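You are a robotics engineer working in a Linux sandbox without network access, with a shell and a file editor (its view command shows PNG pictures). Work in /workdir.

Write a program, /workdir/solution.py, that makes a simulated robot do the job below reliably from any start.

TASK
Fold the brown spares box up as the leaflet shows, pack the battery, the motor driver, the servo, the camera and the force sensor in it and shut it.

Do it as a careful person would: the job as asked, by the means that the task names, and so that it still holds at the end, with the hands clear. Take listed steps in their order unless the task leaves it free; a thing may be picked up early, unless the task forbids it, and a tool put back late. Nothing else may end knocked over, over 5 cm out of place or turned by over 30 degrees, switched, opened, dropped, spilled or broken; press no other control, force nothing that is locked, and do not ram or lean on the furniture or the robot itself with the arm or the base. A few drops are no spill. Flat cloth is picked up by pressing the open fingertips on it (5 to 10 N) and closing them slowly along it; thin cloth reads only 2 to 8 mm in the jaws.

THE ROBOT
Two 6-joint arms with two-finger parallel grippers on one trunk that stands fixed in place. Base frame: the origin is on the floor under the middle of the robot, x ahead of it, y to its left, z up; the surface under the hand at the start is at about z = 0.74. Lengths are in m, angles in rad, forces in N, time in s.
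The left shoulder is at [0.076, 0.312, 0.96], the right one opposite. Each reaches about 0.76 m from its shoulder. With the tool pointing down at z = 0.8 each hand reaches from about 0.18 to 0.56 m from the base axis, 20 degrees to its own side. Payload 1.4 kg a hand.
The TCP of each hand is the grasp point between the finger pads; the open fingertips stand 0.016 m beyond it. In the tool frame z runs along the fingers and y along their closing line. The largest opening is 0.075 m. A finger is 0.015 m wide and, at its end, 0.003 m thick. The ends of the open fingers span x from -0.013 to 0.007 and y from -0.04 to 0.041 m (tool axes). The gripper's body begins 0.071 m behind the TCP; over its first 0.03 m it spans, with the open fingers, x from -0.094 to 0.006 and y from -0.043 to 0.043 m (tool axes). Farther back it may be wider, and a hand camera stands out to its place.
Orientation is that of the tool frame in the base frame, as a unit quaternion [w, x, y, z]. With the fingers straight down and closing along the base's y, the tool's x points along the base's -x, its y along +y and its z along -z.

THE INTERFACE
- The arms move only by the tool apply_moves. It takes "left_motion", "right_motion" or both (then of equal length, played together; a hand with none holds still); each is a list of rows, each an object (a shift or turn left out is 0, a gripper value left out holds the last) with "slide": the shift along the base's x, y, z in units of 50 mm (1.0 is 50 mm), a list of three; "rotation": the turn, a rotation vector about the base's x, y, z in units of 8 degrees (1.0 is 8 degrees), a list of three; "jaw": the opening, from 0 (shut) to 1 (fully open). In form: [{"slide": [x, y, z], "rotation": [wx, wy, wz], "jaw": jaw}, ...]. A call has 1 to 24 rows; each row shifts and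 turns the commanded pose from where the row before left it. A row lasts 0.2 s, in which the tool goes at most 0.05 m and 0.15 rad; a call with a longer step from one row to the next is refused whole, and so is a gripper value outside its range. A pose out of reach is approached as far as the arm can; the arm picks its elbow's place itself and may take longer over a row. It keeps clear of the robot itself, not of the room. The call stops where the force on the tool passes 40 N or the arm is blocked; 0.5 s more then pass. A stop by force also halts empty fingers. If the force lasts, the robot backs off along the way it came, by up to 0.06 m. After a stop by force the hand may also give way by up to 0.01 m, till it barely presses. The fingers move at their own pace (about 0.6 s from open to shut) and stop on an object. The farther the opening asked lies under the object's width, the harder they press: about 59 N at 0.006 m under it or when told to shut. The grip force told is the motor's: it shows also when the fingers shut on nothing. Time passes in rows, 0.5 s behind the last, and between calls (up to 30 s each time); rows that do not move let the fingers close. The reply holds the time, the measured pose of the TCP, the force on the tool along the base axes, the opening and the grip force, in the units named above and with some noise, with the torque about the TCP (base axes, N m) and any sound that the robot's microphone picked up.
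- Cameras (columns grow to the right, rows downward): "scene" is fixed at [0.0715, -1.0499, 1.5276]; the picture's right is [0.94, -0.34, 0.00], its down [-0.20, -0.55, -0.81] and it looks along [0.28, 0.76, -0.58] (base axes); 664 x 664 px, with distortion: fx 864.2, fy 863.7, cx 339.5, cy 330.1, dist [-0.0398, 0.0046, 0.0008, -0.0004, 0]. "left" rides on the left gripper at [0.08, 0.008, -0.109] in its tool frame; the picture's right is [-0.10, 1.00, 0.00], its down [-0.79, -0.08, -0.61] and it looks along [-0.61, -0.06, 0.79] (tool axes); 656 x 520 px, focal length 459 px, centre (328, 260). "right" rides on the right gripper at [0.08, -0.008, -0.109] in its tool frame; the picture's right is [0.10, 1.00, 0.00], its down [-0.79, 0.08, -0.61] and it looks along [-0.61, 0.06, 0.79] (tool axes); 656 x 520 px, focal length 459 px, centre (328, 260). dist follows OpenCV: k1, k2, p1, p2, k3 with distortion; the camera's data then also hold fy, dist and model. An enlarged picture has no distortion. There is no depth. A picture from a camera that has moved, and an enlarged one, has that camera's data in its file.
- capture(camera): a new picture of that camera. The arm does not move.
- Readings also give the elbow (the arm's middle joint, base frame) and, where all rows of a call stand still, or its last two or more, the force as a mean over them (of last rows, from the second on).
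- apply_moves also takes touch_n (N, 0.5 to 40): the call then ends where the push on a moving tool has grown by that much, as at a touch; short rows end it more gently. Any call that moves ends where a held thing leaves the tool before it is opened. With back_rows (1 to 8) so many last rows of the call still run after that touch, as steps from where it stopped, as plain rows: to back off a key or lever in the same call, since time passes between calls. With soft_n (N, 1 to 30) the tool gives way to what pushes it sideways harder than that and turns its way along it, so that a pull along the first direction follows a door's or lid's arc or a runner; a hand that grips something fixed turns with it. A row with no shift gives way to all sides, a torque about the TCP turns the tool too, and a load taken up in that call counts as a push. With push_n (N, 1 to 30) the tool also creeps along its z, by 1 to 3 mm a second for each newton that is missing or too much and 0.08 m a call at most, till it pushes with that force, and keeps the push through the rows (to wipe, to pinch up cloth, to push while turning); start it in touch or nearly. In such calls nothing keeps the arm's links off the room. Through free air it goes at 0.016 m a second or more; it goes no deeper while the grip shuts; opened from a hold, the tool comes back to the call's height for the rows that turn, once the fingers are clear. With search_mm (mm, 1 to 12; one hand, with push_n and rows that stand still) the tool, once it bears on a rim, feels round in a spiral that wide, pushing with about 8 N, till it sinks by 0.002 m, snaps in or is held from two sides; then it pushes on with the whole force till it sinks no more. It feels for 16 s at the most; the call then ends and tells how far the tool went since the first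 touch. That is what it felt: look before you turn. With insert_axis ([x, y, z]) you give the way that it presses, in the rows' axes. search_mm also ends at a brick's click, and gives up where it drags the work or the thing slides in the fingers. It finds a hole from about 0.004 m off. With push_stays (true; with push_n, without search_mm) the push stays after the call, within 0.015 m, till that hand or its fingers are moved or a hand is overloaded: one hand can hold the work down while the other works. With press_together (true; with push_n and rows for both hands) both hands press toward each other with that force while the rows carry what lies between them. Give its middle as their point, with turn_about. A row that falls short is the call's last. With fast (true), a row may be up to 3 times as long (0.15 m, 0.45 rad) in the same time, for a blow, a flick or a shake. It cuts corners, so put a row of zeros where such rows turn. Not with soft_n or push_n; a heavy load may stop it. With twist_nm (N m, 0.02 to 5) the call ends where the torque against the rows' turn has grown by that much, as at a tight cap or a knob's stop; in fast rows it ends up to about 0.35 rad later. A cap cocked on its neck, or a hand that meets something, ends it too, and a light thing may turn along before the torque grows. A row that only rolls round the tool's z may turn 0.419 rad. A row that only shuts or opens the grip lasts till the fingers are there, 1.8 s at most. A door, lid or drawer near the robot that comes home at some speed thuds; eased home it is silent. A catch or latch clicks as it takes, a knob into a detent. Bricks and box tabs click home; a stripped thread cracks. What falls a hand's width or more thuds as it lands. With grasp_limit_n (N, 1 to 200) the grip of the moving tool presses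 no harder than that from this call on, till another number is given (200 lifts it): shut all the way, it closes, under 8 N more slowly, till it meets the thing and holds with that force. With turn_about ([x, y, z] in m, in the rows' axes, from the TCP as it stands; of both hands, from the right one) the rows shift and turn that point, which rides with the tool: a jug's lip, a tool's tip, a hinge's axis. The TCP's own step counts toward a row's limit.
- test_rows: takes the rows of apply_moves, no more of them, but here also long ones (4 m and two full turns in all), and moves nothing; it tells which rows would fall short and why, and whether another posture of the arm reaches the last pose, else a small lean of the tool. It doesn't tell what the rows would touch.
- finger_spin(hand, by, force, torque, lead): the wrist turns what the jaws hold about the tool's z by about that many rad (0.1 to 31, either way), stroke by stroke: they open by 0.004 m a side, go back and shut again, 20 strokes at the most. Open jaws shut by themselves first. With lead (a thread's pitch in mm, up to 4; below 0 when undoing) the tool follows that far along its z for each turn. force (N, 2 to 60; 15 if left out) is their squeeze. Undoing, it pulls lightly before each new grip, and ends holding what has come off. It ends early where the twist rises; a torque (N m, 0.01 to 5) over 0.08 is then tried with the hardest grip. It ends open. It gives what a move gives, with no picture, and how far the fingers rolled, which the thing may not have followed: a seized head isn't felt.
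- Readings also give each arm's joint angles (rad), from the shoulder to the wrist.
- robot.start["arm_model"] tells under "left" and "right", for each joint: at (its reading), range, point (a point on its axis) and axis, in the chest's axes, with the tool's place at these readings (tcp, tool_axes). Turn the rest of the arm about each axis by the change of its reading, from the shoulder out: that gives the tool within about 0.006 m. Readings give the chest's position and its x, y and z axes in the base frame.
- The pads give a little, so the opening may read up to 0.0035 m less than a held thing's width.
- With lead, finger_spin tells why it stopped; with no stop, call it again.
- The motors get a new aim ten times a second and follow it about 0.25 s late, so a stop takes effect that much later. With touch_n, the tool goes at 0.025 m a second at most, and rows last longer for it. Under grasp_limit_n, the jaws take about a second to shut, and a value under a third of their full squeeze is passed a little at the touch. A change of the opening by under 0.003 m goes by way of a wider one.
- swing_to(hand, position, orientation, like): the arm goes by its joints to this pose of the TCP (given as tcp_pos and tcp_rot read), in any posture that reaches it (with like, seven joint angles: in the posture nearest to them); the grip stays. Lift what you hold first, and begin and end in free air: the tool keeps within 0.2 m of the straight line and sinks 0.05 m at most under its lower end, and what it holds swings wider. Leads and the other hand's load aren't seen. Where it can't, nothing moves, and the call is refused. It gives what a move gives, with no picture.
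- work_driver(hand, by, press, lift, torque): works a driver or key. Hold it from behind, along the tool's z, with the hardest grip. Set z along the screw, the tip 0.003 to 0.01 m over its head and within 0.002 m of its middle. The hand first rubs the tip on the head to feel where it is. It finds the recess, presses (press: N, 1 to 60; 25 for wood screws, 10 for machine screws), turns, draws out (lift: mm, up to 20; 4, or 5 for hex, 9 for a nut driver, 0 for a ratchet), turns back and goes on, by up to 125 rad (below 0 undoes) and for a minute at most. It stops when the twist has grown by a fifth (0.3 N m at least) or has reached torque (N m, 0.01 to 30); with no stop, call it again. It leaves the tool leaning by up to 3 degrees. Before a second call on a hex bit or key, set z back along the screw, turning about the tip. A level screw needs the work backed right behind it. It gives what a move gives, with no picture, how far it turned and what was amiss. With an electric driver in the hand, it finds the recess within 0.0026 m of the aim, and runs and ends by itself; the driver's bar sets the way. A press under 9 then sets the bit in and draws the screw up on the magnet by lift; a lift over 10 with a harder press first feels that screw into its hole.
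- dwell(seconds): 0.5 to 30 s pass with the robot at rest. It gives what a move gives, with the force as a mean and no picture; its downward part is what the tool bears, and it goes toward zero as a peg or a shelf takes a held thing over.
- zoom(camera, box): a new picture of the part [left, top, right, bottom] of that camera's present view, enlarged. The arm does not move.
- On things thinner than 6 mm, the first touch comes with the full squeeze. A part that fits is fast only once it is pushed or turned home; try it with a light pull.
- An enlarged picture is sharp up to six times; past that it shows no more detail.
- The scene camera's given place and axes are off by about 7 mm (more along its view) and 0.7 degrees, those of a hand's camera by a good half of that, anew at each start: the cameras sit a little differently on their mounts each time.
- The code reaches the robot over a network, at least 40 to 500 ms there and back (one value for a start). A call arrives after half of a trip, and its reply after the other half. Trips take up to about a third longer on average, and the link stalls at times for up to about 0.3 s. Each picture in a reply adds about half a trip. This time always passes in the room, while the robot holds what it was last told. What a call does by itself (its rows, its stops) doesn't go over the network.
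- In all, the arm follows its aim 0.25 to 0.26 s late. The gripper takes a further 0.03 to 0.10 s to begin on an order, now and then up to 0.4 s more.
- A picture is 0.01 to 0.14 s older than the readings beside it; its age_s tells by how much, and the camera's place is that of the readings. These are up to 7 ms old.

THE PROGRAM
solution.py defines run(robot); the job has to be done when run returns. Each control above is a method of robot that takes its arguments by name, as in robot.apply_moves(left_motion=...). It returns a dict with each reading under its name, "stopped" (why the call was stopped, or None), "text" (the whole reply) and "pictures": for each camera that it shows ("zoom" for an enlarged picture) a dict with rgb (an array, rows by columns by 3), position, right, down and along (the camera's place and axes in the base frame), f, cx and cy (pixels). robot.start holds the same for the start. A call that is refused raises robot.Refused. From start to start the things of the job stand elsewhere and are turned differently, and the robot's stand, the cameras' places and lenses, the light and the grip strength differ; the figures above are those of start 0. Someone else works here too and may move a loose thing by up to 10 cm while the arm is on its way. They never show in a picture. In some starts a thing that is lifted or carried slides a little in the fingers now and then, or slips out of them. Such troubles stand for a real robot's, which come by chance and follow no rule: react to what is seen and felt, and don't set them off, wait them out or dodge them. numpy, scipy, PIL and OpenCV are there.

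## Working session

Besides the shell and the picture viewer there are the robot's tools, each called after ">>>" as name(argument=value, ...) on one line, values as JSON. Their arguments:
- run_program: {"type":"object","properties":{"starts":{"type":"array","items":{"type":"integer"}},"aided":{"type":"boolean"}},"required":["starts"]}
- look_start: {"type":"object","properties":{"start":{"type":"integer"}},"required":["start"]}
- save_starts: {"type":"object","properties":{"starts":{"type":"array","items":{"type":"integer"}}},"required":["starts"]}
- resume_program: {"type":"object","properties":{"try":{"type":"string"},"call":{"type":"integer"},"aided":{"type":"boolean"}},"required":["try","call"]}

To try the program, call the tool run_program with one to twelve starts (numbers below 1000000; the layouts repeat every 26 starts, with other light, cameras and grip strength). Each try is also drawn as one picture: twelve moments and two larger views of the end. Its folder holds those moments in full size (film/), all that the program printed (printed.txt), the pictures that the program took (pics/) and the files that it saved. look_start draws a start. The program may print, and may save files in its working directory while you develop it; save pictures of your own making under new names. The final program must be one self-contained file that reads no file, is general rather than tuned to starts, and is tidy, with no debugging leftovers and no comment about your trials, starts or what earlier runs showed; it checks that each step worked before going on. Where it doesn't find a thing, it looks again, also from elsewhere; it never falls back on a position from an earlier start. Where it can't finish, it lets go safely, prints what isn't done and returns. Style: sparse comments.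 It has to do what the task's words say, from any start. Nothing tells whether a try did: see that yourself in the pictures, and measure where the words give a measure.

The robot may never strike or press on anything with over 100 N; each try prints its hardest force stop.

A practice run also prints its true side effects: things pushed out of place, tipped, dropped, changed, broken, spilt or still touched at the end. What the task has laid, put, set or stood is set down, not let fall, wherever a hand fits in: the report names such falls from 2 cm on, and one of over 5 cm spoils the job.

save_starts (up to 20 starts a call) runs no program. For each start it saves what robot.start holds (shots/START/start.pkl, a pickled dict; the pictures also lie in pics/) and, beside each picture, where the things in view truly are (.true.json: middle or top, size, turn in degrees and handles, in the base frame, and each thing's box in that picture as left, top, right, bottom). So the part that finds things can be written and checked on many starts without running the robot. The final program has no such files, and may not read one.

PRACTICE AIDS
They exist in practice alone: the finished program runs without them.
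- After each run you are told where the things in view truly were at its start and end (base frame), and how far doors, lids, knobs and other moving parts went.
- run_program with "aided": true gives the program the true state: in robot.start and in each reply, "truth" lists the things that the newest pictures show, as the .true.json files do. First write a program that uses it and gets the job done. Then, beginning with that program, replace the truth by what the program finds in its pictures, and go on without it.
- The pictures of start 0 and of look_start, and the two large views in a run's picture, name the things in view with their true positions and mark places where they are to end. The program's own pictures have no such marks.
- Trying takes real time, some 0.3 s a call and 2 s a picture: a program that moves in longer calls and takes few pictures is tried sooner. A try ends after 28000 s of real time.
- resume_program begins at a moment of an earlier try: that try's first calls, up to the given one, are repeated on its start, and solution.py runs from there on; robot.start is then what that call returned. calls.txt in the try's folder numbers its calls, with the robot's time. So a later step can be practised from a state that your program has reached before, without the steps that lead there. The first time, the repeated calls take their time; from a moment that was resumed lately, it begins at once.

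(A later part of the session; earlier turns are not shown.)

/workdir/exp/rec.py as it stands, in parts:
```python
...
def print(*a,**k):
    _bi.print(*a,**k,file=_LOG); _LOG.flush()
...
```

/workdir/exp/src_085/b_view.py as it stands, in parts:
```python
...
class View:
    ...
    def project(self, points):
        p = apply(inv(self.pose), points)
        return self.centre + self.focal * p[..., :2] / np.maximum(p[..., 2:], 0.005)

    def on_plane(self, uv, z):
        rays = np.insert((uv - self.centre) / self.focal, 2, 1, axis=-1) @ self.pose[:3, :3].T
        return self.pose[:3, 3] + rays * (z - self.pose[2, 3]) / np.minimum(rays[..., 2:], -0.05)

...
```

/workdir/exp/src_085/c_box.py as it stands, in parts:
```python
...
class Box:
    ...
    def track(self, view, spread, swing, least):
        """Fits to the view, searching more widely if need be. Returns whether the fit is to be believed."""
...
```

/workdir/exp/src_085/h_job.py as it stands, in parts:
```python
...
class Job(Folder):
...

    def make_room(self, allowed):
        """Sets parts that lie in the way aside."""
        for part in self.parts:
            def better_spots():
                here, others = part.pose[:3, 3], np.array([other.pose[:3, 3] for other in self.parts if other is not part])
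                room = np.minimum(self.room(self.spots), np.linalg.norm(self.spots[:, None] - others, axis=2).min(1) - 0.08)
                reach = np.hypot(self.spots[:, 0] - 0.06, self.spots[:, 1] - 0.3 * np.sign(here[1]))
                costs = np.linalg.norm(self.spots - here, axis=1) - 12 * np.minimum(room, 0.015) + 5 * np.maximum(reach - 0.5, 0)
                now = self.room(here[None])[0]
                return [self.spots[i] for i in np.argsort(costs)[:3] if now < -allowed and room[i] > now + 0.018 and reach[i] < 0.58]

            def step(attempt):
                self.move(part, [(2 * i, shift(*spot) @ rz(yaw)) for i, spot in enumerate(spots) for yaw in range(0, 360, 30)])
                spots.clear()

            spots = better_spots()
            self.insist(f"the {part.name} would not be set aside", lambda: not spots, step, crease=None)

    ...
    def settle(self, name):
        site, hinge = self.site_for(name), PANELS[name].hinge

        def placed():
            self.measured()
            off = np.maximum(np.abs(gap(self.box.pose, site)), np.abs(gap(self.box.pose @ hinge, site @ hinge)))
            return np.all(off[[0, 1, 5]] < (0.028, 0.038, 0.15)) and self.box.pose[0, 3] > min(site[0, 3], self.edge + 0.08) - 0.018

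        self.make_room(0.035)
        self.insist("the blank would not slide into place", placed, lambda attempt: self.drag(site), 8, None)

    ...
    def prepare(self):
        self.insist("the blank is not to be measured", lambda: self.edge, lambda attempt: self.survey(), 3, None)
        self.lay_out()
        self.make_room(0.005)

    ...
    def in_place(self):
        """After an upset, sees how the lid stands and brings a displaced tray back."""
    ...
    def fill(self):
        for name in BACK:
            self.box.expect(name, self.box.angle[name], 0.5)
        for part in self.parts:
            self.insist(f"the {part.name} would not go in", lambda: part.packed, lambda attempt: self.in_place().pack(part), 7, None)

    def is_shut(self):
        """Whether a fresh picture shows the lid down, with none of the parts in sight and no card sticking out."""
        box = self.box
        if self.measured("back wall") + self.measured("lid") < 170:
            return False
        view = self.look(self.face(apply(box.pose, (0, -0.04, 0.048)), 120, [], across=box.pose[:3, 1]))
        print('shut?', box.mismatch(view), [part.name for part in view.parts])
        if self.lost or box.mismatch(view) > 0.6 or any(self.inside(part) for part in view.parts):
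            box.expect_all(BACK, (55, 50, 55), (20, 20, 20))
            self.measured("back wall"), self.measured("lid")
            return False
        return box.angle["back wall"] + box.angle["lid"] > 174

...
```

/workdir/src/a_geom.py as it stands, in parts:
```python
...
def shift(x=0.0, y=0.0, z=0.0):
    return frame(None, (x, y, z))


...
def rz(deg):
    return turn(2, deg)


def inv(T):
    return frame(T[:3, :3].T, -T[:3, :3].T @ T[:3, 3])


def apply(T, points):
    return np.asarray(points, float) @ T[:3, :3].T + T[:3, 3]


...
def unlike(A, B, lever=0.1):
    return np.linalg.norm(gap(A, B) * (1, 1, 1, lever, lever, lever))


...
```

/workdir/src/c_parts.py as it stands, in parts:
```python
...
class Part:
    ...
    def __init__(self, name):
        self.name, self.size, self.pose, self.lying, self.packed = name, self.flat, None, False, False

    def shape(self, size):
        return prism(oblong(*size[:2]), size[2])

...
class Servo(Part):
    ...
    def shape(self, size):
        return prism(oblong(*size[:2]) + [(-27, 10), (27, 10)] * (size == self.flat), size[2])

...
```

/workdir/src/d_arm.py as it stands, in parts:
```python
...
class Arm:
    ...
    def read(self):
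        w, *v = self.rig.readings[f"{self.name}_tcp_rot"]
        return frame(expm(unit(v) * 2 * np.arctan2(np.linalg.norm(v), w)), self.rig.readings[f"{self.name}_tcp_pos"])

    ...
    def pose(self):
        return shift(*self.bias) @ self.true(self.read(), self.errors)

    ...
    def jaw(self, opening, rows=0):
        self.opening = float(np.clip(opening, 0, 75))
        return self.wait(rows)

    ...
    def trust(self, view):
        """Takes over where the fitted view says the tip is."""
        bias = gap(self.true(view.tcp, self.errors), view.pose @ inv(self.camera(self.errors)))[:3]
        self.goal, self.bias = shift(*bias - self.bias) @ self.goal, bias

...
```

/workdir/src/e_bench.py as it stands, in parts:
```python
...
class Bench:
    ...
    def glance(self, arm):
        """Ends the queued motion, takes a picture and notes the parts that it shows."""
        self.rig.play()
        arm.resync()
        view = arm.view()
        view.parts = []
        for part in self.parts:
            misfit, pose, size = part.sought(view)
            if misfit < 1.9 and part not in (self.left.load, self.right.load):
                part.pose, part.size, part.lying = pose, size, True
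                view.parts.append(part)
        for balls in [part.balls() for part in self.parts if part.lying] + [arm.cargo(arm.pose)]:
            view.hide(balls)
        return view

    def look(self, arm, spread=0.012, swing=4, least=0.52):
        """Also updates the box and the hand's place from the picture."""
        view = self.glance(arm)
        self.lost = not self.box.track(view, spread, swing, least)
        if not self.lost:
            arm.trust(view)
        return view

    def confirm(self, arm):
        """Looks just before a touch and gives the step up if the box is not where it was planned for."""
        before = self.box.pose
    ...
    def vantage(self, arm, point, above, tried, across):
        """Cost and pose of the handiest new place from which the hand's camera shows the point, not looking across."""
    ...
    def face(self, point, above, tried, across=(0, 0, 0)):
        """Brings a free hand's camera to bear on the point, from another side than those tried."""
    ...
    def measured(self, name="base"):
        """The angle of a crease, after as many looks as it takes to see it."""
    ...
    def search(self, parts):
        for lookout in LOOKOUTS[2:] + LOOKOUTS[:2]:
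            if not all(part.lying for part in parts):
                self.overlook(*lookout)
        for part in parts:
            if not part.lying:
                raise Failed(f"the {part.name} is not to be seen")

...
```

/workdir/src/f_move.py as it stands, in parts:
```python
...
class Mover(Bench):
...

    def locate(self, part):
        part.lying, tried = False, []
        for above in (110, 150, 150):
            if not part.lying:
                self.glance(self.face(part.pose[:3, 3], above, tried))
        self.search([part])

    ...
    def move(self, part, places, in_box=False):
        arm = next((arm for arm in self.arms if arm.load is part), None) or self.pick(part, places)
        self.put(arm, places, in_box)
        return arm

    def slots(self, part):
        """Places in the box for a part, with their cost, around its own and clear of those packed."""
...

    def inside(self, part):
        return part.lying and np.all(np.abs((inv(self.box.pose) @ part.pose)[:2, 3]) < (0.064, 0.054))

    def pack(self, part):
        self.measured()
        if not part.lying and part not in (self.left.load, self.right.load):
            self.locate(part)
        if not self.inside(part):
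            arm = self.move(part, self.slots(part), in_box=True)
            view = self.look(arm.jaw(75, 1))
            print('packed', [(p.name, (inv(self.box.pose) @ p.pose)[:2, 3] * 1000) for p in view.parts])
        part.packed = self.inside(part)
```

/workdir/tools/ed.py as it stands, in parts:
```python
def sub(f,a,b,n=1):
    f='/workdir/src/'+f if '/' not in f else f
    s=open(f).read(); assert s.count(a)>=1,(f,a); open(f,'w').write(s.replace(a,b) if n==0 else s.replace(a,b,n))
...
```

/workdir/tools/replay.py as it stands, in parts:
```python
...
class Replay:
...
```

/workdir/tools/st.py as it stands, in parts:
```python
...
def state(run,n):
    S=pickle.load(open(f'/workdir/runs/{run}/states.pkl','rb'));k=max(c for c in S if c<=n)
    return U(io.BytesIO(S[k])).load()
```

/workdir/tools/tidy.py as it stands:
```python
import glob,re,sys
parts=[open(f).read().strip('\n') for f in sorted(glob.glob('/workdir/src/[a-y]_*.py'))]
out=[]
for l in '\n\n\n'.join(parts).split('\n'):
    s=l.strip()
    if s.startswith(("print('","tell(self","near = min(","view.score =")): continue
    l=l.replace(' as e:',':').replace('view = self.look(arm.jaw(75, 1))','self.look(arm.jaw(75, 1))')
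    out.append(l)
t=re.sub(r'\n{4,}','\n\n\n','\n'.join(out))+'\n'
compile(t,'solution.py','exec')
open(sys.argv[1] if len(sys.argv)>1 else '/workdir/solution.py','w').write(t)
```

```bash
cd /workdir; cat > /tmp/e.py <<'E'
import sys; sys.path.insert(0,'tools')
from ed import *
sub('c_parts.py','''        self.name, self.size, self.pose, self.lying, self.packed = name, self.flat, None, False, False
''','''        self.name, self.size, self.pose = name, self.flat, None
        self.lying, self.packed, self.leeway = False, False, 0
''')
sub('f_move.py','''    def inside(self, part):
        return part.lying and np.all(np.abs((inv(self.box.pose) @ part.pose)[:2, 3]) < (0.064, 0.054))

    def pack(self, part):
        self.measured()
        if not part.lying and part not in (self.left.load, self.right.load):
            self.locate(part)
        if not self.inside(part):
            arm = self.move(part, self.slots(part), in_box=True)
            view = self.look(arm.jaw(75, 1))
            print('packed', [(p.name, (inv(self.box.pose) @ p.pose)[:2, 3] * 1000) for p in view.parts])
        part.packed = self.inside(part)
''','''    def overhang(self, part):
        """How many mm a part reaches beyond the room that the lid's wings and flap leave in the box."""
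        corners = 1000 * apply(inv(self.box.pose) @ part.pose, part.shape(part.flat))[:, :2]
        return (np.abs(corners - (0, 3)) - (81, 77)).max()

    def stowed(self, part):
        return part.lying and self.overhang(part) < part.leeway

    def pack(self, part):
        self.measured()
        if not part.lying:
            self.locate(part)
        if not self.stowed(part):
            part.leeway += 7 * (self.overhang(part) < 25)
            arm = self.move(part, self.slots(part), in_box=True)
            if part not in self.look(arm.jaw(75, 1)).parts:
                self.look(self.face(part.pose[:3, 3], 110, [arm.goal]))
            print('packed', part.name, round(self.overhang(part)), (inv(self.box.pose) @ part.pose)[:2, 3] * 1000)
        part.packed = self.stowed(part)
''')
sub('f_move.py','''    def locate(self, part):
        part.lying, tried = False, []
''','''    def locate(self, part):
        if part in (self.left.load, self.right.load):
            return
        part.lying, tried = False, []
''')
sub('h_job.py','any(self.inside(part) for part in view.parts)','any(self.overhang(part) < 5 for part in view.parts)')
sub('h_job.py','''self.in_place().pack(part), 7, None)''','''self.in_place().pack(part), 9, None)''')
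sub('h_job.py','''    def make_room(self, allowed):''','''    def make_room(self, allowed, sure):''')
sub('h_job.py','''                self.move(part, [(2 * i, shift(*spot) @ rz(yaw)) for i, spot in enumerate(spots) for yaw in range(0, 360, 30)])
''','''                if attempt or not sure:
                    self.locate(part)
                    spots[:] = better_spots()
                if spots:
                    self.move(part, [(2 * i, shift(*spot) @ rz(yaw)) for i, spot in enumerate(spots) for yaw in range(0, 360, 30)])
''')
sub('h_job.py','self.make_room(0.035)','self.make_room(0.035, sure=False)')
sub('h_job.py','self.make_room(0.005)','self.make_room(0.005, sure=True)')
sub('e_bench.py','''            if misfit < 1.9 and part not in (self.left.load, self.right.load):
''','''            if misfit < 1.9 and part not in (self.left.load, self.right.load) and not (part.lying and unlike(part.pose, pose, 0) > 0.15):
''')
sub('e_bench.py','''        view = self.glance(arm)
        self.lost = not self.box.track(view, spread, swing, least)
        if not self.lost:
            arm.trust(view)
''','''        view = self.glance(arm)
        pixels = [view.project(part.pose[:3, 3]) for part in view.parts]
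        self.lost = not self.box.track(view, spread, swing, least)
        if not self.lost:
            arm.trust(view)
            for part, pixel in zip(view.parts, pixels):
                part.pose[:3, 3] = view.on_plane(pixel, part.pose[2, 3])
''')
E
python3 /tmp/e.py; ./mk main; grep -n "inside\|make_room" src/*.py exp/main.py exp/rec.py; cat > /tmp/t.py <<'E'
import sys,re,glob,json; sys.path.insert(0,'tools')
from st import *
from replay import *
np.set_printoptions(precision=1,suppress=True,linewidth=200)
for f in sorted(glob.glob('runs/085_*/log.txt'))[int(sys.argv[1])::2]:
    run=f.split('/')[1];lines=open(f,errors='ignore').read().split('\n');R=Replay('runs/'+run);out=[]
    for i,l in enumerate(lines):
        if l.startswith('pick'): last=l[5:8]
        if l.startswith('packed'):
            n=int(re.search(r'#(\d+)',lines[i-1])[1])
            b=state(run,n);R.i=n-1;b.rig.robot=R;arm=getattr(b,R.L[n][1]['camera']);arm.rows=[]
            b.mishaps=[]
            view=b.look(arm)
            p=[p for p in b.parts if p.name[:3]==last][0]
            c,P=min((b.vantage(a,p.pose[:3,3],110,[arm.goal],(0,0,0)) for a in b.arms),key=lambda e:e[0])
            out.append(f"{last}{'' if p in view.parts else '?'} {b.overhang(p):.0f} v{c:.0f}")
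    print(run[9:],' | '.join(out))
E
(timeout 500 ./py /tmp/t.py 0 > /tmp/o0 2>&1 & timeout 500 ./py /tmp/t.py 1 > /tmp/o1 2>&1; wait); cat /tmp/o0 /tmp/o1
```

```text
src/c_box.py:189:        inside, face, end, outside = read(view.warmth, -1.5, 1.5, band - 1.5, band + 1.5).mean(3)
src/c_box.py:190:        drop = 0.6 * (inside - face) + np.where(kind == ON_CARD, -0.5, 0.4)[:, None] * (end - outside)
src/c_box.py:194:        edge = np.minimum(drop / (np.maximum(inside, 0) + 15) + wide * flutes, 1.03 - wide + 3 * flutes)
src/c_box.py:201:        return shown * np.where((kind == SCORED)[:, None], 2.8 * valley * (inside > 14) * (valley < 0.2), edge)
src/c_box.py:276:        """How much card the view shows outside the box's outline, and bare bench inside it."""
src/h_job.py:38:    def make_room(self, allowed, sure):
src/h_job.py:92:        self.make_room(0.035, sure=False)
src/h_job.py:137:        self.make_room(0.005, sure=True)
46 bat -15 v17 | mot -25 v16 | ser -24 v17 | cam -13 v15 | for -12 v17
67 bat -16 v17 | mot -14 v15 | ser -26 v17 | cam 2 v18 | cam -10 v18 | for? -9 v17
69 bat -16 v17 | mot -18 v15 | ser -12 v17 | cam -9 v17 | for -9 v17
71 bat -12 v17 | mot -27 v16 | ser -11 v18 | cam -12 v17 | for -10 v17
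73 bat -14 v15 | mot -24 v15 | ser -16 v17 | cam -6 v20 | for -13 v16
75 bat? -18 v17 | mot -30 v16 | ser -19 v18 | cam -7 v17 | for -12 v17
61 
68 bat -15 v17 | mot -25 v16 | ser -14 v18 | cam -0 v18 | cam -8 v18 | for -10 v17
70 bat -14 v17 | mot -32 v17 | ser -19 v17 | cam -11 v17 | for -6 v18
72 bat -14 v17 | mot -26 v16 | ser -13 v17 | cam -8 v14 | for -12 v17
74 bat -9 v16 | mot -26 v14 | ser -19 v17 | cam -4 v17 | for -16 v16
76 bat -12 v15 | mot? -26 v14 | ser -25 v17 | cam -6 v14 | for -14 v16
```

```bash
cd /workdir && python3 tools/tidy.py && wc solution.py && grep -n "print(\|tell(\|open(\|pickle\|truth" solution.py | head -20 && ./py -c "import ast;ast.parse(open('solution.py').read());print('ok')" && (./py -m pyflakes solution.py 2>&1 | head)
```

```text
  2271  14448 117503 solution.py
2266:        print("The box is folded, packed and shut.")
2268:        print(f"Stopped, as {trouble}. Not done: {', '.join(name for name, _ in steps)}.")
ok
python3.13: No module named pyflakes
```

>>> run_program(starts=[106,113,89,90,91,92,93,94,95,96,97,98])

```text
start 106: the program ran to its end; ended at 935 s after 414 calls; force stops 1, the hardest at 40 N; side effects: none; picture: runs/087_start106/film.png
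truly, at the start (base frame, m): brown spares box middle [0.471, -0.113, 0.741], turned -18.0 degrees; battery middle [0.364, 0.109, 0.749], turned -49.0 degrees; brown spares box inside top [0.471, -0.112, 0.743], turned -18.0 degrees; motor driver middle [0.625, 0.242, 0.749], turned 14.0 degrees; servo middle [0.374, -0.364, 0.75], turned -76.0 degrees; camera middle [0.563, -0.426, 0.75], turned 99.0 degrees; force sensor middle [0.663, 0.368, 0.749], turned 91.0 degrees; brown spares box inner wall middle [0.419, -0.27, 0.741], turned to 0.0 degrees (shut 90.0, open 0.0); brown spares box wall top middle [0.428, -0.245, 0.741], turned to -0.0 degrees (shut 90.0, open 0.0); socket middle [0.64, -0.771, 0.974], turned -92.0 degrees; brown spares box front wall middle [0.436, -0.219, 0.741], turned to -0.0 degrees (shut 90.0, open 0.0); brown spares box left front ear middle [0.326, -0.184, 0.741], turned to -0.0 degrees (shut 90.0, open 0.0); brown spares box left lid wing middle [0.439, 0.128, 0.741], turned to 0.0 degrees (shut 90.0, open 0.0); brown spares box right front ear middle [0.546, -0.256, 0.741], turned to -0.0 degrees (shut 90.0, open 0.0)
truly, at the end (base frame, m): brown spares box middle [0.413, -0.01, 0.741], turned -1.0 degrees; battery middle [0.451, 0.025, 0.752], turned 0.0 degrees; brown spares box inside top [0.413, -0.008, 0.743], turned -1.0 degrees; motor driver middle [0.417, -0.037, 0.752], turned -91.0 degrees; servo middle [0.369, 0.027, 0.753], turned -1.0 degrees; camera middle [0.462, -0.037, 0.753], turned 178.0 degrees; force sensor middle [0.373, -0.036, 0.752], turned 90.0 degrees; brown spares box left front ear middle [0.349, -0.092, 0.766], turned to 89.6 degrees (shut 90.0, open 0.0); brown spares box wall top middle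 [0.412, -0.093, 0.79], turned to 78.1 degrees (shut 90.0, open 0.0); brown spares box front wall middle [0.412, -0.096, 0.766], turned to 89.5 degrees (shut 90.0, open 0.0); brown spares box inner wall middle [0.412, -0.089, 0.767], turned to 100.8 degrees (shut 90.0, open 0.0); brown spares box lid flap middle [0.412, -0.085, 0.772], turned to 87.7 degrees (shut 90.0, open 0.0); brown spares box left back ear middle [0.35, 0.075, 0.766], turned to 89.6 degrees (shut 90.0, open 0.0); brown spares box back wall middle [0.415, 0.078, 0.766], turned to 87.4 degrees (shut 90.0, open 0.0); brown spares box right back ear middle [0.48, 0.072, 0.766], turned to 89.6 degrees (shut 90.0, open 0.0); brown spares box left side middle [0.322, -0.008, 0.766], turned to 89.1 degrees (shut 90.0, open 0.0)
truly, parts that move: brown spares box inner wall turns from 90 (shut) to 0 (open) degrees: 0 at the start, -0.1 to 121.1 on the way, 100.8 at the end; brown spares box wall top turns from 90 (shut) to 0 (open) degrees: -0 at the start, -0.4 to 82.3 on the way, 78.1 at the end; brown spares box front wall turns from 90 (shut) to 0 (open) degrees: -0 at the start, -0.2 to 90.8 on the way, 89.5 at the end; brown spares box left front ear turns from 90 (shut) to 0 (open) degrees: -0 at the start, -4.8 to 147.3 on the way, 89.6 at the end; brown spares box left lid wing turns from 90 (shut) to 0 (open) degrees: 0 at the start, 0 to 168 on the way, 96.6 at the end; brown spares box right front ear turns from 90 (shut) to 0 (open) degrees: -0 at the start, -22.4 to 147.2 on the way, 89.6 at the end; brown spares box left side turns from 90 (shut) to 0 (open) degrees: 0 at the start, 0 to 136.9 on the way, 89.1 at the end; brown spares box left back ear turns from 90 (shut) to 0 (open) degrees: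 0 at the start, -4.8 to 172.1 on the way, 89.6 at the end
The box is folded, packed and shut.

start 113: the program ran to its end; ended at 1206 s after 502 calls; force stops 0; side effects: none; picture: runs/087_start113/film.png
truly, at the start (base frame, m): brown spares box middle [0.382, 0.044, 0.741], turned 6.0 degrees; brown spares box inside top [0.381, 0.045, 0.743], turned 6.0 degrees; motor driver middle [0.209, 0.203, 0.749], turned 73.0 degrees; servo middle [0.228, -0.105, 0.75], turned -87.0 degrees; camera middle [0.234, -0.226, 0.75], turned 179.0 degrees; force sensor middle [0.52, 0.401, 0.749], turned -164.0 degrees; brown spares box left side middle [0.267, 0.031, 0.741], turned to 0.0 degrees (shut 90.0, open 0.0); brown spares box lid middle [0.357, 0.259, 0.741], turned to 0.0 degrees (shut 90.0, open 0.0); brown spares box left front ear middle [0.279, -0.081, 0.741], turned to -0.0 degrees (shut 90.0, open 0.0); brown spares box left lid wing middle [0.252, 0.25, 0.741], turned to 0.0 degrees (shut 90.0, open 0.0); brown spares box lid flap middle [0.346, 0.359, 0.741], turned to 0.0 degrees (shut 90.0, open 0.0); brown spares box back wall middle [0.369, 0.154, 0.741], turned to -0.0 degrees (shut 90.0, open 0.0); brown spares box front wall middle [0.394, -0.066, 0.741], turned to -0.0 degrees (shut 90.0, open 0.0); brown spares box right lid wing middle [0.462, 0.274, 0.741], turned to 0.0 degrees (shut 90.0, open 0.0); brown spares box left back ear middle [0.254, 0.14, 0.741], turned to 0.0 degrees (shut 90.0, open 0.0); brown spares box wall top middle [0.397, -0.094, 0.741], turned to -0.0 degrees (shut 90.0, open 0.0)
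truly, at the end (base frame, m): brown spares box middle [0.382, -0.033, 0.741], turned 1.0 degrees; battery middle [0.416, 0.002, 0.752], turned 1.0 degrees; brown spares box inside top [0.382, -0.031, 0.743], turned 1.0 degrees; motor driver middle [0.382, -0.055, 0.752], turned -89.0 degrees; servo middle [0.338, 0.002, 0.753], turned -179.0 degrees; camera middle [0.43, -0.062, 0.753], turned -89.0 degrees; force sensor middle [0.335, -0.06, 0.752], turned -162.0 degrees; socket middle [0.49, -0.57, 0.974], turned -92.0 degrees; brown spares box wall top middle [0.382, -0.116, 0.79], turned to 80.1 degrees (shut 90.0, open 0.0); brown spares box left front ear middle [0.32, -0.117, 0.766], turned to 89.6 degrees (shut 90.0, open 0.0); brown spares box front wall middle [0.383, -0.119, 0.766], turned to 89.5 degrees (shut 90.0, open 0.0); brown spares box lid flap middle [0.382, -0.108, 0.774], turned to 88.1 degrees (shut 90.0, open 0.0); brown spares box inner wall middle [0.382, -0.112, 0.767], turned to 98.9 degrees (shut 90.0, open 0.0); brown spares box left back ear middle [0.316, 0.05, 0.766], turned to 89.5 degrees (shut 90.0, open 0.0); brown spares box back wall middle [0.381, 0.055, 0.766], turned to 87.3 degrees (shut 90.0, open 0.0); brown spares box right back ear middle [0.446, 0.051, 0.766], turned to 89.5 degrees (shut 90.0, open 0.0)
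truly, parts that move: brown spares box left side turns from 90 (shut) to 0 (open) degrees: 0 at the start, 0 to 137.5 on the way, 89 at the end; brown spares box lid turns from 90 (shut) to 0 (open) degrees: 0 at the start, -0.5 to 91.2 on the way, 91.2 at the end; brown spares box left front ear turns from 90 (shut) to 0 (open) degrees: -0 at the start, -6 to 144.3 on the way, 89.6 at the end; brown spares box left lid wing turns from 90 (shut) to 0 (open) degrees: 0 at the start, 0 to 172 on the way, 99.5 at the end; brown spares box lid flap turns from 90 (shut) to 0 (open) degrees: 0 at the start, 0 to 122.9 on the way, 88.1 at the end; brown spares box back wall turns from 90 (shut) to 0 (open) degrees: -0 at the start, -0.4 to 90.6 on the way, 87.3 at the end; brown spares box front wall turns from 90 (shut) to 0 (open) degrees: -0 at the start, -0.2 to 91.2 on the way, 89.5 at the end; brown spares box right lid wing turns from 90 (shut) to 0 (open) degrees: 0 at the start, 0 to 172 on the way, 99.3 at the end
The box is folded, packed and shut.

start 89: the program ran to its end; ended at 1019 s after 416 calls; force stops 1, the hardest at 40 N; side effects: none; picture: runs/087_start89/film.png
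truly, at the start (base frame, m): brown spares box middle [0.404, 0.109, 0.741], turned -8.0 degrees; battery middle [0.535, 0.482, 0.749], turned -136.0 degrees; brown spares box inside top [0.404, 0.111, 0.743], turned -8.0 degrees; motor driver middle [0.654, 0.442, 0.749], turned 128.0 degrees; servo middle [0.401, -0.208, 0.75], turned 82.0 degrees; camera middle [0.492, -0.149, 0.75], turned 75.0 degrees; force sensor middle [0.388, 0.479, 0.749], turned -84.0 degrees; brown spares box left front ear middle [0.274, 0.014, 0.741], turned to -0.0 degrees (shut 90.0, open 0.0); brown spares box front wall middle [0.388, 0.0, 0.741], turned to -0.0 degrees (shut 90.0, open 0.0); brown spares box wall top middle [0.384, -0.027, 0.741], turned to -0.0 degrees (shut 90.0, open 0.0); brown spares box left side middle [0.289, 0.126, 0.741], turned to 0.0 degrees (shut 90.0, open 0.0); brown spares box inner wall middle [0.381, -0.054, 0.741], turned to 0.0 degrees (shut 90.0, open 0.0); brown spares box left back ear middle [0.305, 0.235, 0.741], turned to 0.0 degrees (shut 90.0, open 0.0); brown spares box right front ear middle [0.502, -0.018, 0.741], turned to -0.0 degrees (shut 90.0, open 0.0); brown spares box back wall middle [0.419, 0.219, 0.741], turned to -0.0 degrees (shut 90.0, open 0.0); brown spares box right side middle [0.518, 0.093, 0.741], turned to 0.0 degrees (shut 90.0, open 0.0)
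truly, at the end (base frame, m): brown spares box middle [0.377, 0.005, 0.741], turned -1.0 degrees; battery middle [0.41, 0.039, 0.752], turned 178.0 degrees; brown spares box inside top [0.377, 0.007, 0.743], turned -1.0 degrees; motor driver middle [0.38, -0.02, 0.752], turned 89.0 degrees; servo middle [0.335, 0.041, 0.753], turned 88.0 degrees; camera middle [0.429, -0.023, 0.753], turned 89.0 degrees; force sensor middle [0.328, -0.02, 0.752], turned -85.0 degrees; brown spares box left back ear middle [0.314, 0.09, 0.766], turned to 89.6 degrees (shut 90.0, open 0.0); brown spares box wall top middle [0.376, -0.079, 0.79], turned to 80.0 degrees (shut 90.0, open 0.0); brown spares box back wall middle [0.379, 0.093, 0.766], turned to 87.3 degrees (shut 90.0, open 0.0); brown spares box left front ear middle [0.313, -0.077, 0.766], turned to 89.6 degrees (shut 90.0, open 0.0); brown spares box front wall middle [0.376, -0.082, 0.766], turned to 89.5 degrees (shut 90.0, open 0.0); brown spares box inner wall middle [0.376, -0.075, 0.767], turned to 99.0 degrees (shut 90.0, open 0.0); brown spares box lid flap middle [0.376, -0.07, 0.774], turned to 88.1 degrees (shut 90.0, open 0.0); brown spares box right back ear middle [0.444, 0.087, 0.766], turned to 89.6 degrees (shut 90.0, open 0.0); brown spares box lid middle [0.378, 0.012, 0.791], turned to 91.3 degrees (shut 90.0, open 0.0)
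truly, parts that move: brown spares box left front ear turns from 90 (shut) to 0 (open) degrees: -0 at the start, -1.5 to 143.7 on the way, 89.6 at the end; brown spares box front wall turns from 90 (shut) to 0 (open) degrees: -0 at the start, -0.2 to 92 on the way, 89.5 at the end; brown spares box wall top turns from 90 (shut) to 0 (open) degrees: -0 at the start, -0.4 to 82.2 on the way, 80 at the end; brown spares box left side turns from 90 (shut) to 0 (open) degrees: 0 at the start, 0 to 135.1 on the way, 89 at the end; brown spares box inner wall turns from 90 (shut) to 0 (open) degrees: 0 at the start, -0.1 to 119.6 on the way, 99 at the end; brown spares box left back ear turns from 90 (shut) to 0 (open) degrees: 0 at the start, -1.5 to 172 on the way, 89.6 at the end; brown spares box right front ear turns from 90 (shut) to 0 (open) degrees: -0 at the start, -20.9 to 148.1 on the way, 89.6 at the end; brown spares box back wall turns from 90 (shut) to 0 (open) degrees: -0 at the start, -0.5 to 90.6 on the way, 87.3 at the end
The box is folded, packed and shut.

start 90: the program ran to its end; ended at 1080 s after 453 calls; force stops 1, the hardest at 40 N; side effects: none; picture: runs/087_start90/film.png
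truly, at the start (base frame, m): brown spares box middle [0.377, 0.036, 0.741], turned 21.0 degrees; battery middle [0.303, 0.406, 0.749], turned -165.0 degrees; brown spares box inside top [0.376, 0.037, 0.743], turned 21.0 degrees; motor driver middle [0.572, 0.326, 0.749], turned 171.0 degrees; servo middle [0.243, -0.243, 0.75], turned -152.0 degrees; camera middle [0.323, -0.249, 0.75], turned -32.0 degrees; force sensor middle [0.274, 0.535, 0.749], turned 72.0 degrees; brown spares box left side middle [0.269, -0.006, 0.741], turned to 0.0 degrees (shut 90.0, open 0.0); brown spares box left back ear middle [0.23, 0.097, 0.741], turned to 0.0 degrees (shut 90.0, open 0.0); brown spares box left front ear middle [0.309, -0.111, 0.741], turned to -0.0 degrees (shut 90.0, open 0.0); brown spares box lid middle [0.299, 0.238, 0.741], turned to 0.0 degrees (shut 90.0, open 0.0); brown spares box lid flap middle [0.263, 0.332, 0.741], turned to 0.0 degrees (shut 90.0, open 0.0); brown spares box back wall middle [0.337, 0.139, 0.741], turned to -0.0 degrees (shut 90.0, open 0.0); brown spares box front wall middle [0.417, -0.068, 0.741], turned to -0.0 degrees (shut 90.0, open 0.0); brown spares box right lid wing middle [0.397, 0.278, 0.741], turned to 0.0 degrees (shut 90.0, open 0.0); brown spares box left lid wing middle [0.2, 0.203, 0.741], turned to 0.0 degrees (shut 90.0, open 0.0)
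truly, at the end (base frame, m): brown spares box middle [0.382, -0.023, 0.741], turned -2.0 degrees; battery middle [0.418, 0.01, 0.752], turned 178.0 degrees; brown spares box inside top [0.382, -0.022, 0.743], turned -2.0 degrees; motor driver middle [0.386, -0.048, 0.752], turned 88.0 degrees; servo middle [0.34, 0.014, 0.753], turned 179.0 degrees; camera middle [0.434, -0.052, 0.753], turned -92.0 degrees; force sensor middle [0.332, -0.048, 0.752], turned 72.0 degrees; socket middle [0.49, -0.62, 0.974], turned -92.0 degrees; brown spares box wall top middle [0.379, -0.107, 0.79], turned to 77.6 degrees (shut 90.0, open 0.0); brown spares box left front ear middle [0.316, -0.105, 0.766], turned to 89.6 degrees (shut 90.0, open 0.0); brown spares box front wall middle [0.379, -0.11, 0.766], turned to 89.5 degrees (shut 90.0, open 0.0); brown spares box inner wall middle [0.379, -0.103, 0.767], turned to 101.3 degrees (shut 90.0, open 0.0); brown spares box lid flap middle [0.379, -0.099, 0.772], turned to 87.6 degrees (shut 90.0, open 0.0); brown spares box left back ear middle [0.32, 0.062, 0.766], turned to 89.5 degrees (shut 90.0, open 0.0); brown spares box back wall middle [0.385, 0.064, 0.766], turned to 87.4 degrees (shut 90.0, open 0.0); brown spares box right back ear middle [0.45, 0.058, 0.766], turned to 89.5 degrees (shut 90.0, open 0.0)
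truly, parts that move: brown spares box left side turns from 90 (shut) to 0 (open) degrees: 0 at the start, 0 to 140.6 on the way, 89.1 at the end; brown spares box left back ear turns from 90 (shut) to 0 (open) degrees: 0 at the start, -12.5 to 90.1 on the way, 89.5 at the end; brown spares box left front ear turns from 90 (shut) to 0 (open) degrees: -0 at the start, -12.6 to 150.4 on the way, 89.6 at the end; brown spares box lid turns from 90 (shut) to 0 (open) degrees: 0 at the start, -0.5 to 91.9 on the way, 91.9 at the end; brown spares box lid flap turns from 90 (shut) to 0 (open) degrees: 0 at the start, 0 to 123.6 on the way, 87.6 at the end; brown spares box back wall turns from 90 (shut) to 0 (open) degrees: -0 at the start, -0.6 to 90.5 on the way, 87.4 at the end; brown spares box front wall turns from 90 (shut) to 0 (open) degrees: -0 at the start, -0.2 to 90.7 on the way, 89.5 at the end; brown spares box right lid wing turns from 90 (shut) to 0 (open) degrees: 0 at the start, 0 to 172 on the way, 93 at the end
The box is folded, packed and shut.

start 91: the program ran to its end; ended at 984 s after 406 calls; force stops 0; side effects: none; picture: runs/087_start91/film.png
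truly, at the start (base frame, m): brown spares box middle [0.413, -0.14, 0.741], turned 3.0 degrees; battery middle [0.288, 0.355, 0.749], turned -170.0 degrees; brown spares box inside top [0.413, -0.139, 0.743], turned 3.0 degrees; motor driver middle [0.644, 0.354, 0.749], turned 126.0 degrees; servo middle [0.541, -0.391, 0.75], turned -67.0 degrees; camera middle [0.256, -0.259, 0.75], turned -63.0 degrees; force sensor middle [0.534, 0.299, 0.749], turned -142.0 degrees; brown spares box left side middle [0.297, -0.147, 0.741], turned to 0.0 degrees (shut 90.0, open 0.0); brown spares box left back ear middle [0.291, -0.037, 0.741], turned to 0.0 degrees (shut 90.0, open 0.0); brown spares box left front ear middle [0.304, -0.259, 0.741], turned to -0.0 degrees (shut 90.0, open 0.0); brown spares box back wall middle [0.407, -0.03, 0.741], turned to -0.0 degrees (shut 90.0, open 0.0); brown spares box front wall middle [0.419, -0.251, 0.741], turned to -0.0 degrees (shut 90.0, open 0.0); brown spares box wall top middle [0.421, -0.278, 0.741], turned to -0.0 degrees (shut 90.0, open 0.0); brown spares box left lid wing middle [0.295, 0.073, 0.741], turned to 0.0 degrees (shut 90.0, open 0.0); brown spares box inner wall middle [0.422, -0.305, 0.741], turned to -0.0 degrees (shut 90.0, open 0.0); brown spares box right side middle [0.528, -0.134, 0.741], turned to 0.0 degrees (shut 90.0, open 0.0)
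truly, at the end (base frame, m): brown spares box middle [0.363, -0.017, 0.741], turned 2.0 degrees; battery middle [0.394, 0.02, 0.752], turned -178.0 degrees; brown spares box inside top [0.363, -0.016, 0.743], turned 2.0 degrees; motor driver middle [0.371, -0.041, 0.752], turned 92.0 degrees; servo middle [0.316, 0.016, 0.753], turned -178.0 degrees; camera middle [0.417, -0.042, 0.753], turned 90.0 degrees; force sensor middle [0.316, -0.045, 0.752], turned -21.0 degrees; brown spares box wall top middle [0.366, -0.101, 0.79], turned to 74.6 degrees (shut 90.0, open 0.0); brown spares box left front ear middle [0.303, -0.103, 0.766], turned to 89.6 degrees (shut 90.0, open 0.0); brown spares box front wall middle [0.366, -0.104, 0.766], turned to 89.6 degrees (shut 90.0, open 0.0); brown spares box inner wall middle [0.365, -0.097, 0.768], turned to 104.2 degrees (shut 90.0, open 0.0); brown spares box lid flap middle [0.365, -0.092, 0.772], turned to 87.8 degrees (shut 90.0, open 0.0); brown spares box left back ear middle [0.295, 0.064, 0.766], turned to 89.6 degrees (shut 90.0, open 0.0); brown spares box back wall middle [0.36, 0.07, 0.766], turned to 87.3 degrees (shut 90.0, open 0.0); brown spares box right back ear middle [0.425, 0.068, 0.766], turned to 89.5 degrees (shut 90.0, open 0.0); brown spares box left lid wing middle [0.279, -0.016, 0.772], turned to 99.6 degrees (shut 90.0, open 0.0)
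truly, parts that move: brown spares box left side turns from 90 (shut) to 0 (open) degrees: 0 at the start, -0.1 to 140.3 on the way, 89.1 at the end; brown spares box left back ear turns from 90 (shut) to 0 (open) degrees: 0 at the start, -12 to 172 on the way, 89.6 at the end; brown spares box left front ear turns from 90 (shut) to 0 (open) degrees: -0 at the start, -12.1 to 146.5 on the way, 89.6 at the end; brown spares box back wall turns from 90 (shut) to 0 (open) degrees: -0 at the start, -0.2 to 90.6 on the way, 87.3 at the end; brown spares box front wall turns from 90 (shut) to 0 (open) degrees: -0 at the start, -0.2 to 91.5 on the way, 89.6 at the end; brown spares box wall top turns from 90 (shut) to 0 (open) degrees: -0 at the start, -1.5 to 80.7 on the way, 74.6 at the end; brown spares box left lid wing turns from 90 (shut) to 0 (open) degrees: 0 at the start, 0 to 172 on the way, 99.6 at the end; brown spares box inner wall turns from 90 (shut) to 0 (open) degrees: -0 at the start, -0 to 124.1 on the way, 104.2 at the end
The box is folded, packed and shut.

start 92: the program ran to its end; ended at 1055 s after 464 calls; force stops 2, the hardest at 40 N; side effects: none; picture: runs/087_start92/film.png
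truly, at the start (base frame, m): brown spares box middle [0.439, 0.013, 0.741], turned -2.0 degrees; battery middle [0.421, 0.41, 0.749], turned -134.0 degrees; brown spares box inside top [0.439, 0.015, 0.743], turned -2.0 degrees; motor driver middle [0.683, 0.3, 0.749], turned 123.0 degrees; servo middle [0.43, -0.289, 0.75], turned 95.0 degrees; camera middle [0.329, -0.22, 0.75], turned 164.0 degrees; force sensor middle [0.512, 0.429, 0.749], turned 26.0 degrees; brown spares box left lid wing middle [0.342, 0.237, 0.741], turned to 0.0 degrees (shut 90.0, open 0.0); brown spares box lid middle [0.448, 0.23, 0.741], turned to 0.0 degrees (shut 90.0, open 0.0); brown spares box lid flap middle [0.451, 0.33, 0.741], turned to 0.0 degrees (shut 90.0, open 0.0); brown spares box left back ear middle [0.328, 0.128, 0.741], turned to 0.0 degrees (shut 90.0, open 0.0); brown spares box back wall middle [0.444, 0.124, 0.741], turned to -0.0 degrees (shut 90.0, open 0.0); socket middle [0.59, -0.621, 0.974], turned -92.0 degrees; brown spares box right lid wing middle [0.553, 0.229, 0.741], turned to 0.0 degrees (shut 90.0, open 0.0); brown spares box right back ear middle [0.559, 0.119, 0.741], turned to 0.0 degrees (shut 90.0, open 0.0); brown spares box left side middle [0.324, 0.018, 0.741], turned to 0.0 degrees (shut 90.0, open 0.0)
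truly, at the end (base frame, m): brown spares box middle [0.381, -0.024, 0.741], turned -4.0 degrees; battery middle [0.421, 0.01, 0.752], turned 176.0 degrees; brown spares box inside top [0.381, -0.022, 0.743], turned -4.0 degrees; motor driver middle [0.391, -0.048, 0.752], turned 94.0 degrees; servo middle [0.345, 0.008, 0.753], turned 176.0 degrees; camera middle [0.432, -0.049, 0.753], turned -89.0 degrees; force sensor middle [0.332, -0.049, 0.752], turned 23.0 degrees; brown spares box wall top middle [0.375, -0.107, 0.79], turned to 78.1 degrees (shut 90.0, open 0.0); brown spares box left front ear middle [0.312, -0.103, 0.766], turned to 89.6 degrees (shut 90.0, open 0.0); brown spares box front wall middle [0.375, -0.111, 0.766], turned to 89.5 degrees (shut 90.0, open 0.0); brown spares box inner wall middle [0.375, -0.104, 0.767], turned to 100.9 degrees (shut 90.0, open 0.0); brown spares box lid flap middle [0.376, -0.099, 0.773], turned to 87.8 degrees (shut 90.0, open 0.0); brown spares box left back ear middle [0.322, 0.064, 0.766], turned to 89.5 degrees (shut 90.0, open 0.0); brown spares box back wall middle [0.387, 0.063, 0.766], turned to 87.3 degrees (shut 90.0, open 0.0); brown spares box right back ear middle [0.452, 0.055, 0.766], turned to 89.5 degrees (shut 90.0, open 0.0); brown spares box lid middle [0.381, -0.017, 0.791], turned to 91.7 degrees (shut 90.0, open 0.0)
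truly, parts that move: brown spares box left lid wing turns from 90 (shut) to 0 (open) degrees: 0 at the start, 0 to 169.8 on the way, 97.8 at the end; brown spares box lid turns from 90 (shut) to 0 (open) degrees: 0 at the start, -0.4 to 91.7 on the way, 91.7 at the end; brown spares box lid flap turns from 90 (shut) to 0 (open) degrees: 0 at the start, 0 to 126.9 on the way, 87.8 at the end; brown spares box left back ear turns from 90 (shut) to 0 (open) degrees: 0 at the start, 0 to 172 on the way, 89.5 at the end; brown spares box back wall turns from 90 (shut) to 0 (open) degrees: -0 at the start, -0.4 to 90.5 on the way, 87.3 at the end; brown spares box right lid wing turns from 90 (shut) to 0 (open) degrees: 0 at the start, 0 to 172 on the way, 97.7 at the end; brown spares box right back ear turns from 90 (shut) to 0 (open) degrees: 0 at the start, -5.4 to 172 on the way, 89.5 at the end; brown spares box left side turns from 90 (shut) to 0 (open) degrees: 0 at the start, 0 to 133.7 on the way, 89.1 at the end
The box is folded, packed and shut.

start 93: the program ran to its end; ended at 1012 s after 439 calls; force stops 3, the hardest at 40 N; side effects: none; picture: runs/087_start93/film.png
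truly, at the start (base frame, m): brown spares box middle [0.451, -0.12, 0.741], turned 11.0 degrees; battery middle [0.486, 0.326, 0.749], turned -126.0 degrees; brown spares box inside top [0.451, -0.118, 0.743], turned 11.0 degrees; motor driver middle [0.518, 0.244, 0.749], turned 60.0 degrees; servo middle [0.561, -0.354, 0.75], turned 102.0 degrees; camera middle [0.484, -0.401, 0.75], turned -113.0 degrees; force sensor middle [0.682, 0.232, 0.749], turned 113.0 degrees; brown spares box lid flap middle [0.39, 0.191, 0.741], turned to 0.0 degrees (shut 90.0, open 0.0); brown spares box lid middle [0.409, 0.092, 0.741], turned to -0.0 degrees (shut 90.0, open 0.0); brown spares box left lid wing middle [0.305, 0.075, 0.741], turned to 0.0 degrees (shut 90.0, open 0.0); brown spares box right lid wing middle [0.512, 0.116, 0.741], turned to 0.0 degrees (shut 90.0, open 0.0); brown spares box left side middle [0.337, -0.142, 0.741], turned to -0.0 degrees (shut 90.0, open 0.0); brown spares box back wall middle [0.43, -0.011, 0.741], turned to -0.0 degrees (shut 90.0, open 0.0); brown spares box left back ear middle [0.316, -0.034, 0.741], turned to 0.0 degrees (shut 90.0, open 0.0); brown spares box left front ear middle [0.359, -0.252, 0.741], turned to -0.0 degrees (shut 90.0, open 0.0); brown spares box right back ear middle [0.543, 0.01, 0.741], turned to 0.0 degrees (shut 90.0, open 0.0)
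truly, at the end (base frame, m): brown spares box middle [0.414, -0.025, 0.741], turned 1.0 degrees; battery middle [0.446, 0.01, 0.752], turned -178.0 degrees; brown spares box inside top [0.414, -0.023, 0.743], turned 1.0 degrees; motor driver middle [0.424, -0.051, 0.752], turned 91.0 degrees; servo middle [0.372, 0.005, 0.753], turned -176.0 degrees; camera middle [0.466, -0.05, 0.753], turned -87.0 degrees; force sensor middle [0.384, -0.058, 0.761], turned 125.0 degrees; brown spares box left front ear middle [0.353, -0.109, 0.766], turned to 89.6 degrees (shut 90.0, open 0.0); brown spares box wall top middle [0.415, -0.108, 0.79], turned to 78.8 degrees (shut 90.0, open 0.0); brown spares box front wall middle [0.415, -0.111, 0.766], turned to 89.5 degrees (shut 90.0, open 0.0); brown spares box inner wall middle [0.415, -0.104, 0.767], turned to 100.2 degrees (shut 90.0, open 0.0); brown spares box lid flap middle [0.415, -0.1, 0.772], turned to 87.7 degrees (shut 90.0, open 0.0); brown spares box left back ear middle [0.347, 0.057, 0.766], turned to 89.6 degrees (shut 90.0, open 0.0); brown spares box back wall middle [0.412, 0.063, 0.766], turned to 87.4 degrees (shut 90.0, open 0.0); brown spares box right back ear middle [0.477, 0.06, 0.766], turned to 89.6 degrees (shut 90.0, open 0.0); brown spares box left side middle [0.322, -0.026, 0.766], turned to 89.1 degrees (shut 90.0, open 0.0)
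truly, parts that move: brown spares box lid flap turns from 90 (shut) to 0 (open) degrees: 0 at the start, 0 to 119.4 on the way, 87.7 at the end; brown spares box lid turns from 90 (shut) to 0 (open) degrees: -0 at the start, -0.4 to 91.8 on the way, 91.8 at the end; brown spares box left lid wing turns from 90 (shut) to 0 (open) degrees: 0 at the start, 0 to 172 on the way, 99.4 at the end; brown spares box right lid wing turns from 90 (shut) to 0 (open) degrees: 0 at the start, 0 to 172 on the way, 99.8 at the end; brown spares box left side turns from 90 (shut) to 0 (open) degrees: -0 at the start, -0 to 137.5 on the way, 89.1 at the end; brown spares box back wall turns from 90 (shut) to 0 (open) degrees: -0 at the start, -0.5 to 90.6 on the way, 87.4 at the end; brown spares box left back ear turns from 90 (shut) to 0 (open) degrees: 0 at the start, -6.1 to 172 on the way, 89.6 at the end; brown spares box left front ear turns from 90 (shut) to 0 (open) degrees: -0 at the start, -6.1 to 148.1 on the way, 89.6 at the end
The box is folded, packed and shut.

start 94: the program ran to its end; ended at 1198 s after 492 calls; force stops 0; side effects: none; picture: runs/087_start94/film.png
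truly, at the start (base frame, m): brown spares box middle [0.377, -0.073, 0.741], turned 23.0 degrees; battery middle [0.489, 0.24, 0.749], turned 20.0 degrees; brown spares box inside top [0.377, -0.071, 0.743], turned 23.0 degrees; motor driver middle [0.4, 0.298, 0.749], turned 77.0 degrees; servo middle [0.384, -0.351, 0.75], turned -92.0 degrees; camera middle [0.577, -0.412, 0.75], turned 176.0 degrees; force sensor middle [0.481, 0.319, 0.749], turned -98.0 degrees; brown spares box lid middle [0.292, 0.126, 0.741], turned to -0.0 degrees (shut 90.0, open 0.0); brown spares box front wall middle [0.421, -0.175, 0.741], turned to -0.0 degrees (shut 90.0, open 0.0); brown spares box wall top middle [0.432, -0.2, 0.741], turned to -0.0 degrees (shut 90.0, open 0.0); brown spares box back wall middle [0.334, 0.029, 0.741], turned to -0.0 degrees (shut 90.0, open 0.0); brown spares box inner wall middle [0.442, -0.225, 0.741], turned to -0.0 degrees (shut 90.0, open 0.0); brown spares box left front ear middle [0.316, -0.222, 0.741], turned to -0.0 degrees (shut 90.0, open 0.0); brown spares box right lid wing middle [0.388, 0.17, 0.741], turned to 0.0 degrees (shut 90.0, open 0.0); brown spares box right back ear middle [0.44, 0.074, 0.741], turned to 0.0 degrees (shut 90.0, open 0.0); brown spares box left lid wing middle [0.194, 0.087, 0.741], turned to 0.0 degrees (shut 90.0, open 0.0)
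truly, at the end (base frame, m): brown spares box middle [0.378, -0.015, 0.741], turned -1.0 degrees; battery middle [0.414, 0.019, 0.752], turned -1.0 degrees; brown spares box inside top [0.378, -0.013, 0.743], turned -1.0 degrees; motor driver middle [0.376, -0.039, 0.752], turned -92.0 degrees; servo middle [0.335, 0.021, 0.753], turned 179.0 degrees; camera middle [0.427, -0.041, 0.753], turned -93.0 degrees; force sensor middle [0.327, -0.042, 0.752], turned 21.0 degrees; brown spares box wall top middle [0.376, -0.098, 0.79], turned to 79.2 degrees (shut 90.0, open 0.0); brown spares box left front ear middle [0.313, -0.097, 0.766], turned to 89.6 degrees (shut 90.0, open 0.0); brown spares box front wall middle [0.376, -0.102, 0.766], turned to 89.5 degrees (shut 90.0, open 0.0); brown spares box inner wall middle [0.376, -0.094, 0.767], turned to 99.8 degrees (shut 90.0, open 0.0); brown spares box lid flap middle [0.376, -0.09, 0.771], turned to 87.5 degrees (shut 90.0, open 0.0); brown spares box left back ear middle [0.315, 0.07, 0.766], turned to 89.6 degrees (shut 90.0, open 0.0); brown spares box back wall middle [0.38, 0.073, 0.766], turned to 87.4 degrees (shut 90.0, open 0.0); brown spares box lid middle [0.378, -0.008, 0.79], turned to 92.1 degrees (shut 90.0, open 0.0); brown spares box left side middle [0.286, -0.013, 0.766], turned to 89.1 degrees (shut 90.0, open 0.0)
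truly, parts that move: brown spares box lid turns from 90 (shut) to 0 (open) degrees: -0 at the start, -0.5 to 92.1 on the way, 92.1 at the end; brown spares box front wall turns from 90 (shut) to 0 (open) degrees: -0 at the start, -0.6 to 90.8 on the way, 89.5 at the end; brown spares box wall top turns from 90 (shut) to 0 (open) degrees: -0 at the start, -1.4 to 82.7 on the way, 79.2 at the end; brown spares box back wall turns from 90 (shut) to 0 (open) degrees: -0 at the start, -0.5 to 90.6 on the way, 87.4 at the end; brown spares box inner wall turns from 90 (shut) to 0 (open) degrees: -0 at the start, -0.1 to 124.9 on the way, 99.8 at the end; brown spares box left front ear turns from 90 (shut) to 0 (open) degrees: -0 at the start, -15.7 to 147.3 on the way, 89.6 at the end; brown spares box right lid wing turns from 90 (shut) to 0 (open) degrees: 0 at the start, 0 to 172 on the way, 93.1 at the end; brown spares box right back ear turns from 90 (shut) to 0 (open) degrees: 0 at the start, -20.3 to 172 on the way, 89.6 at the end
The box is folded, packed and shut.

start 95: the program ran to its end; ended at 1083 s after 473 calls; force stops 0; side effects: none; picture: runs/087_start95/film.png
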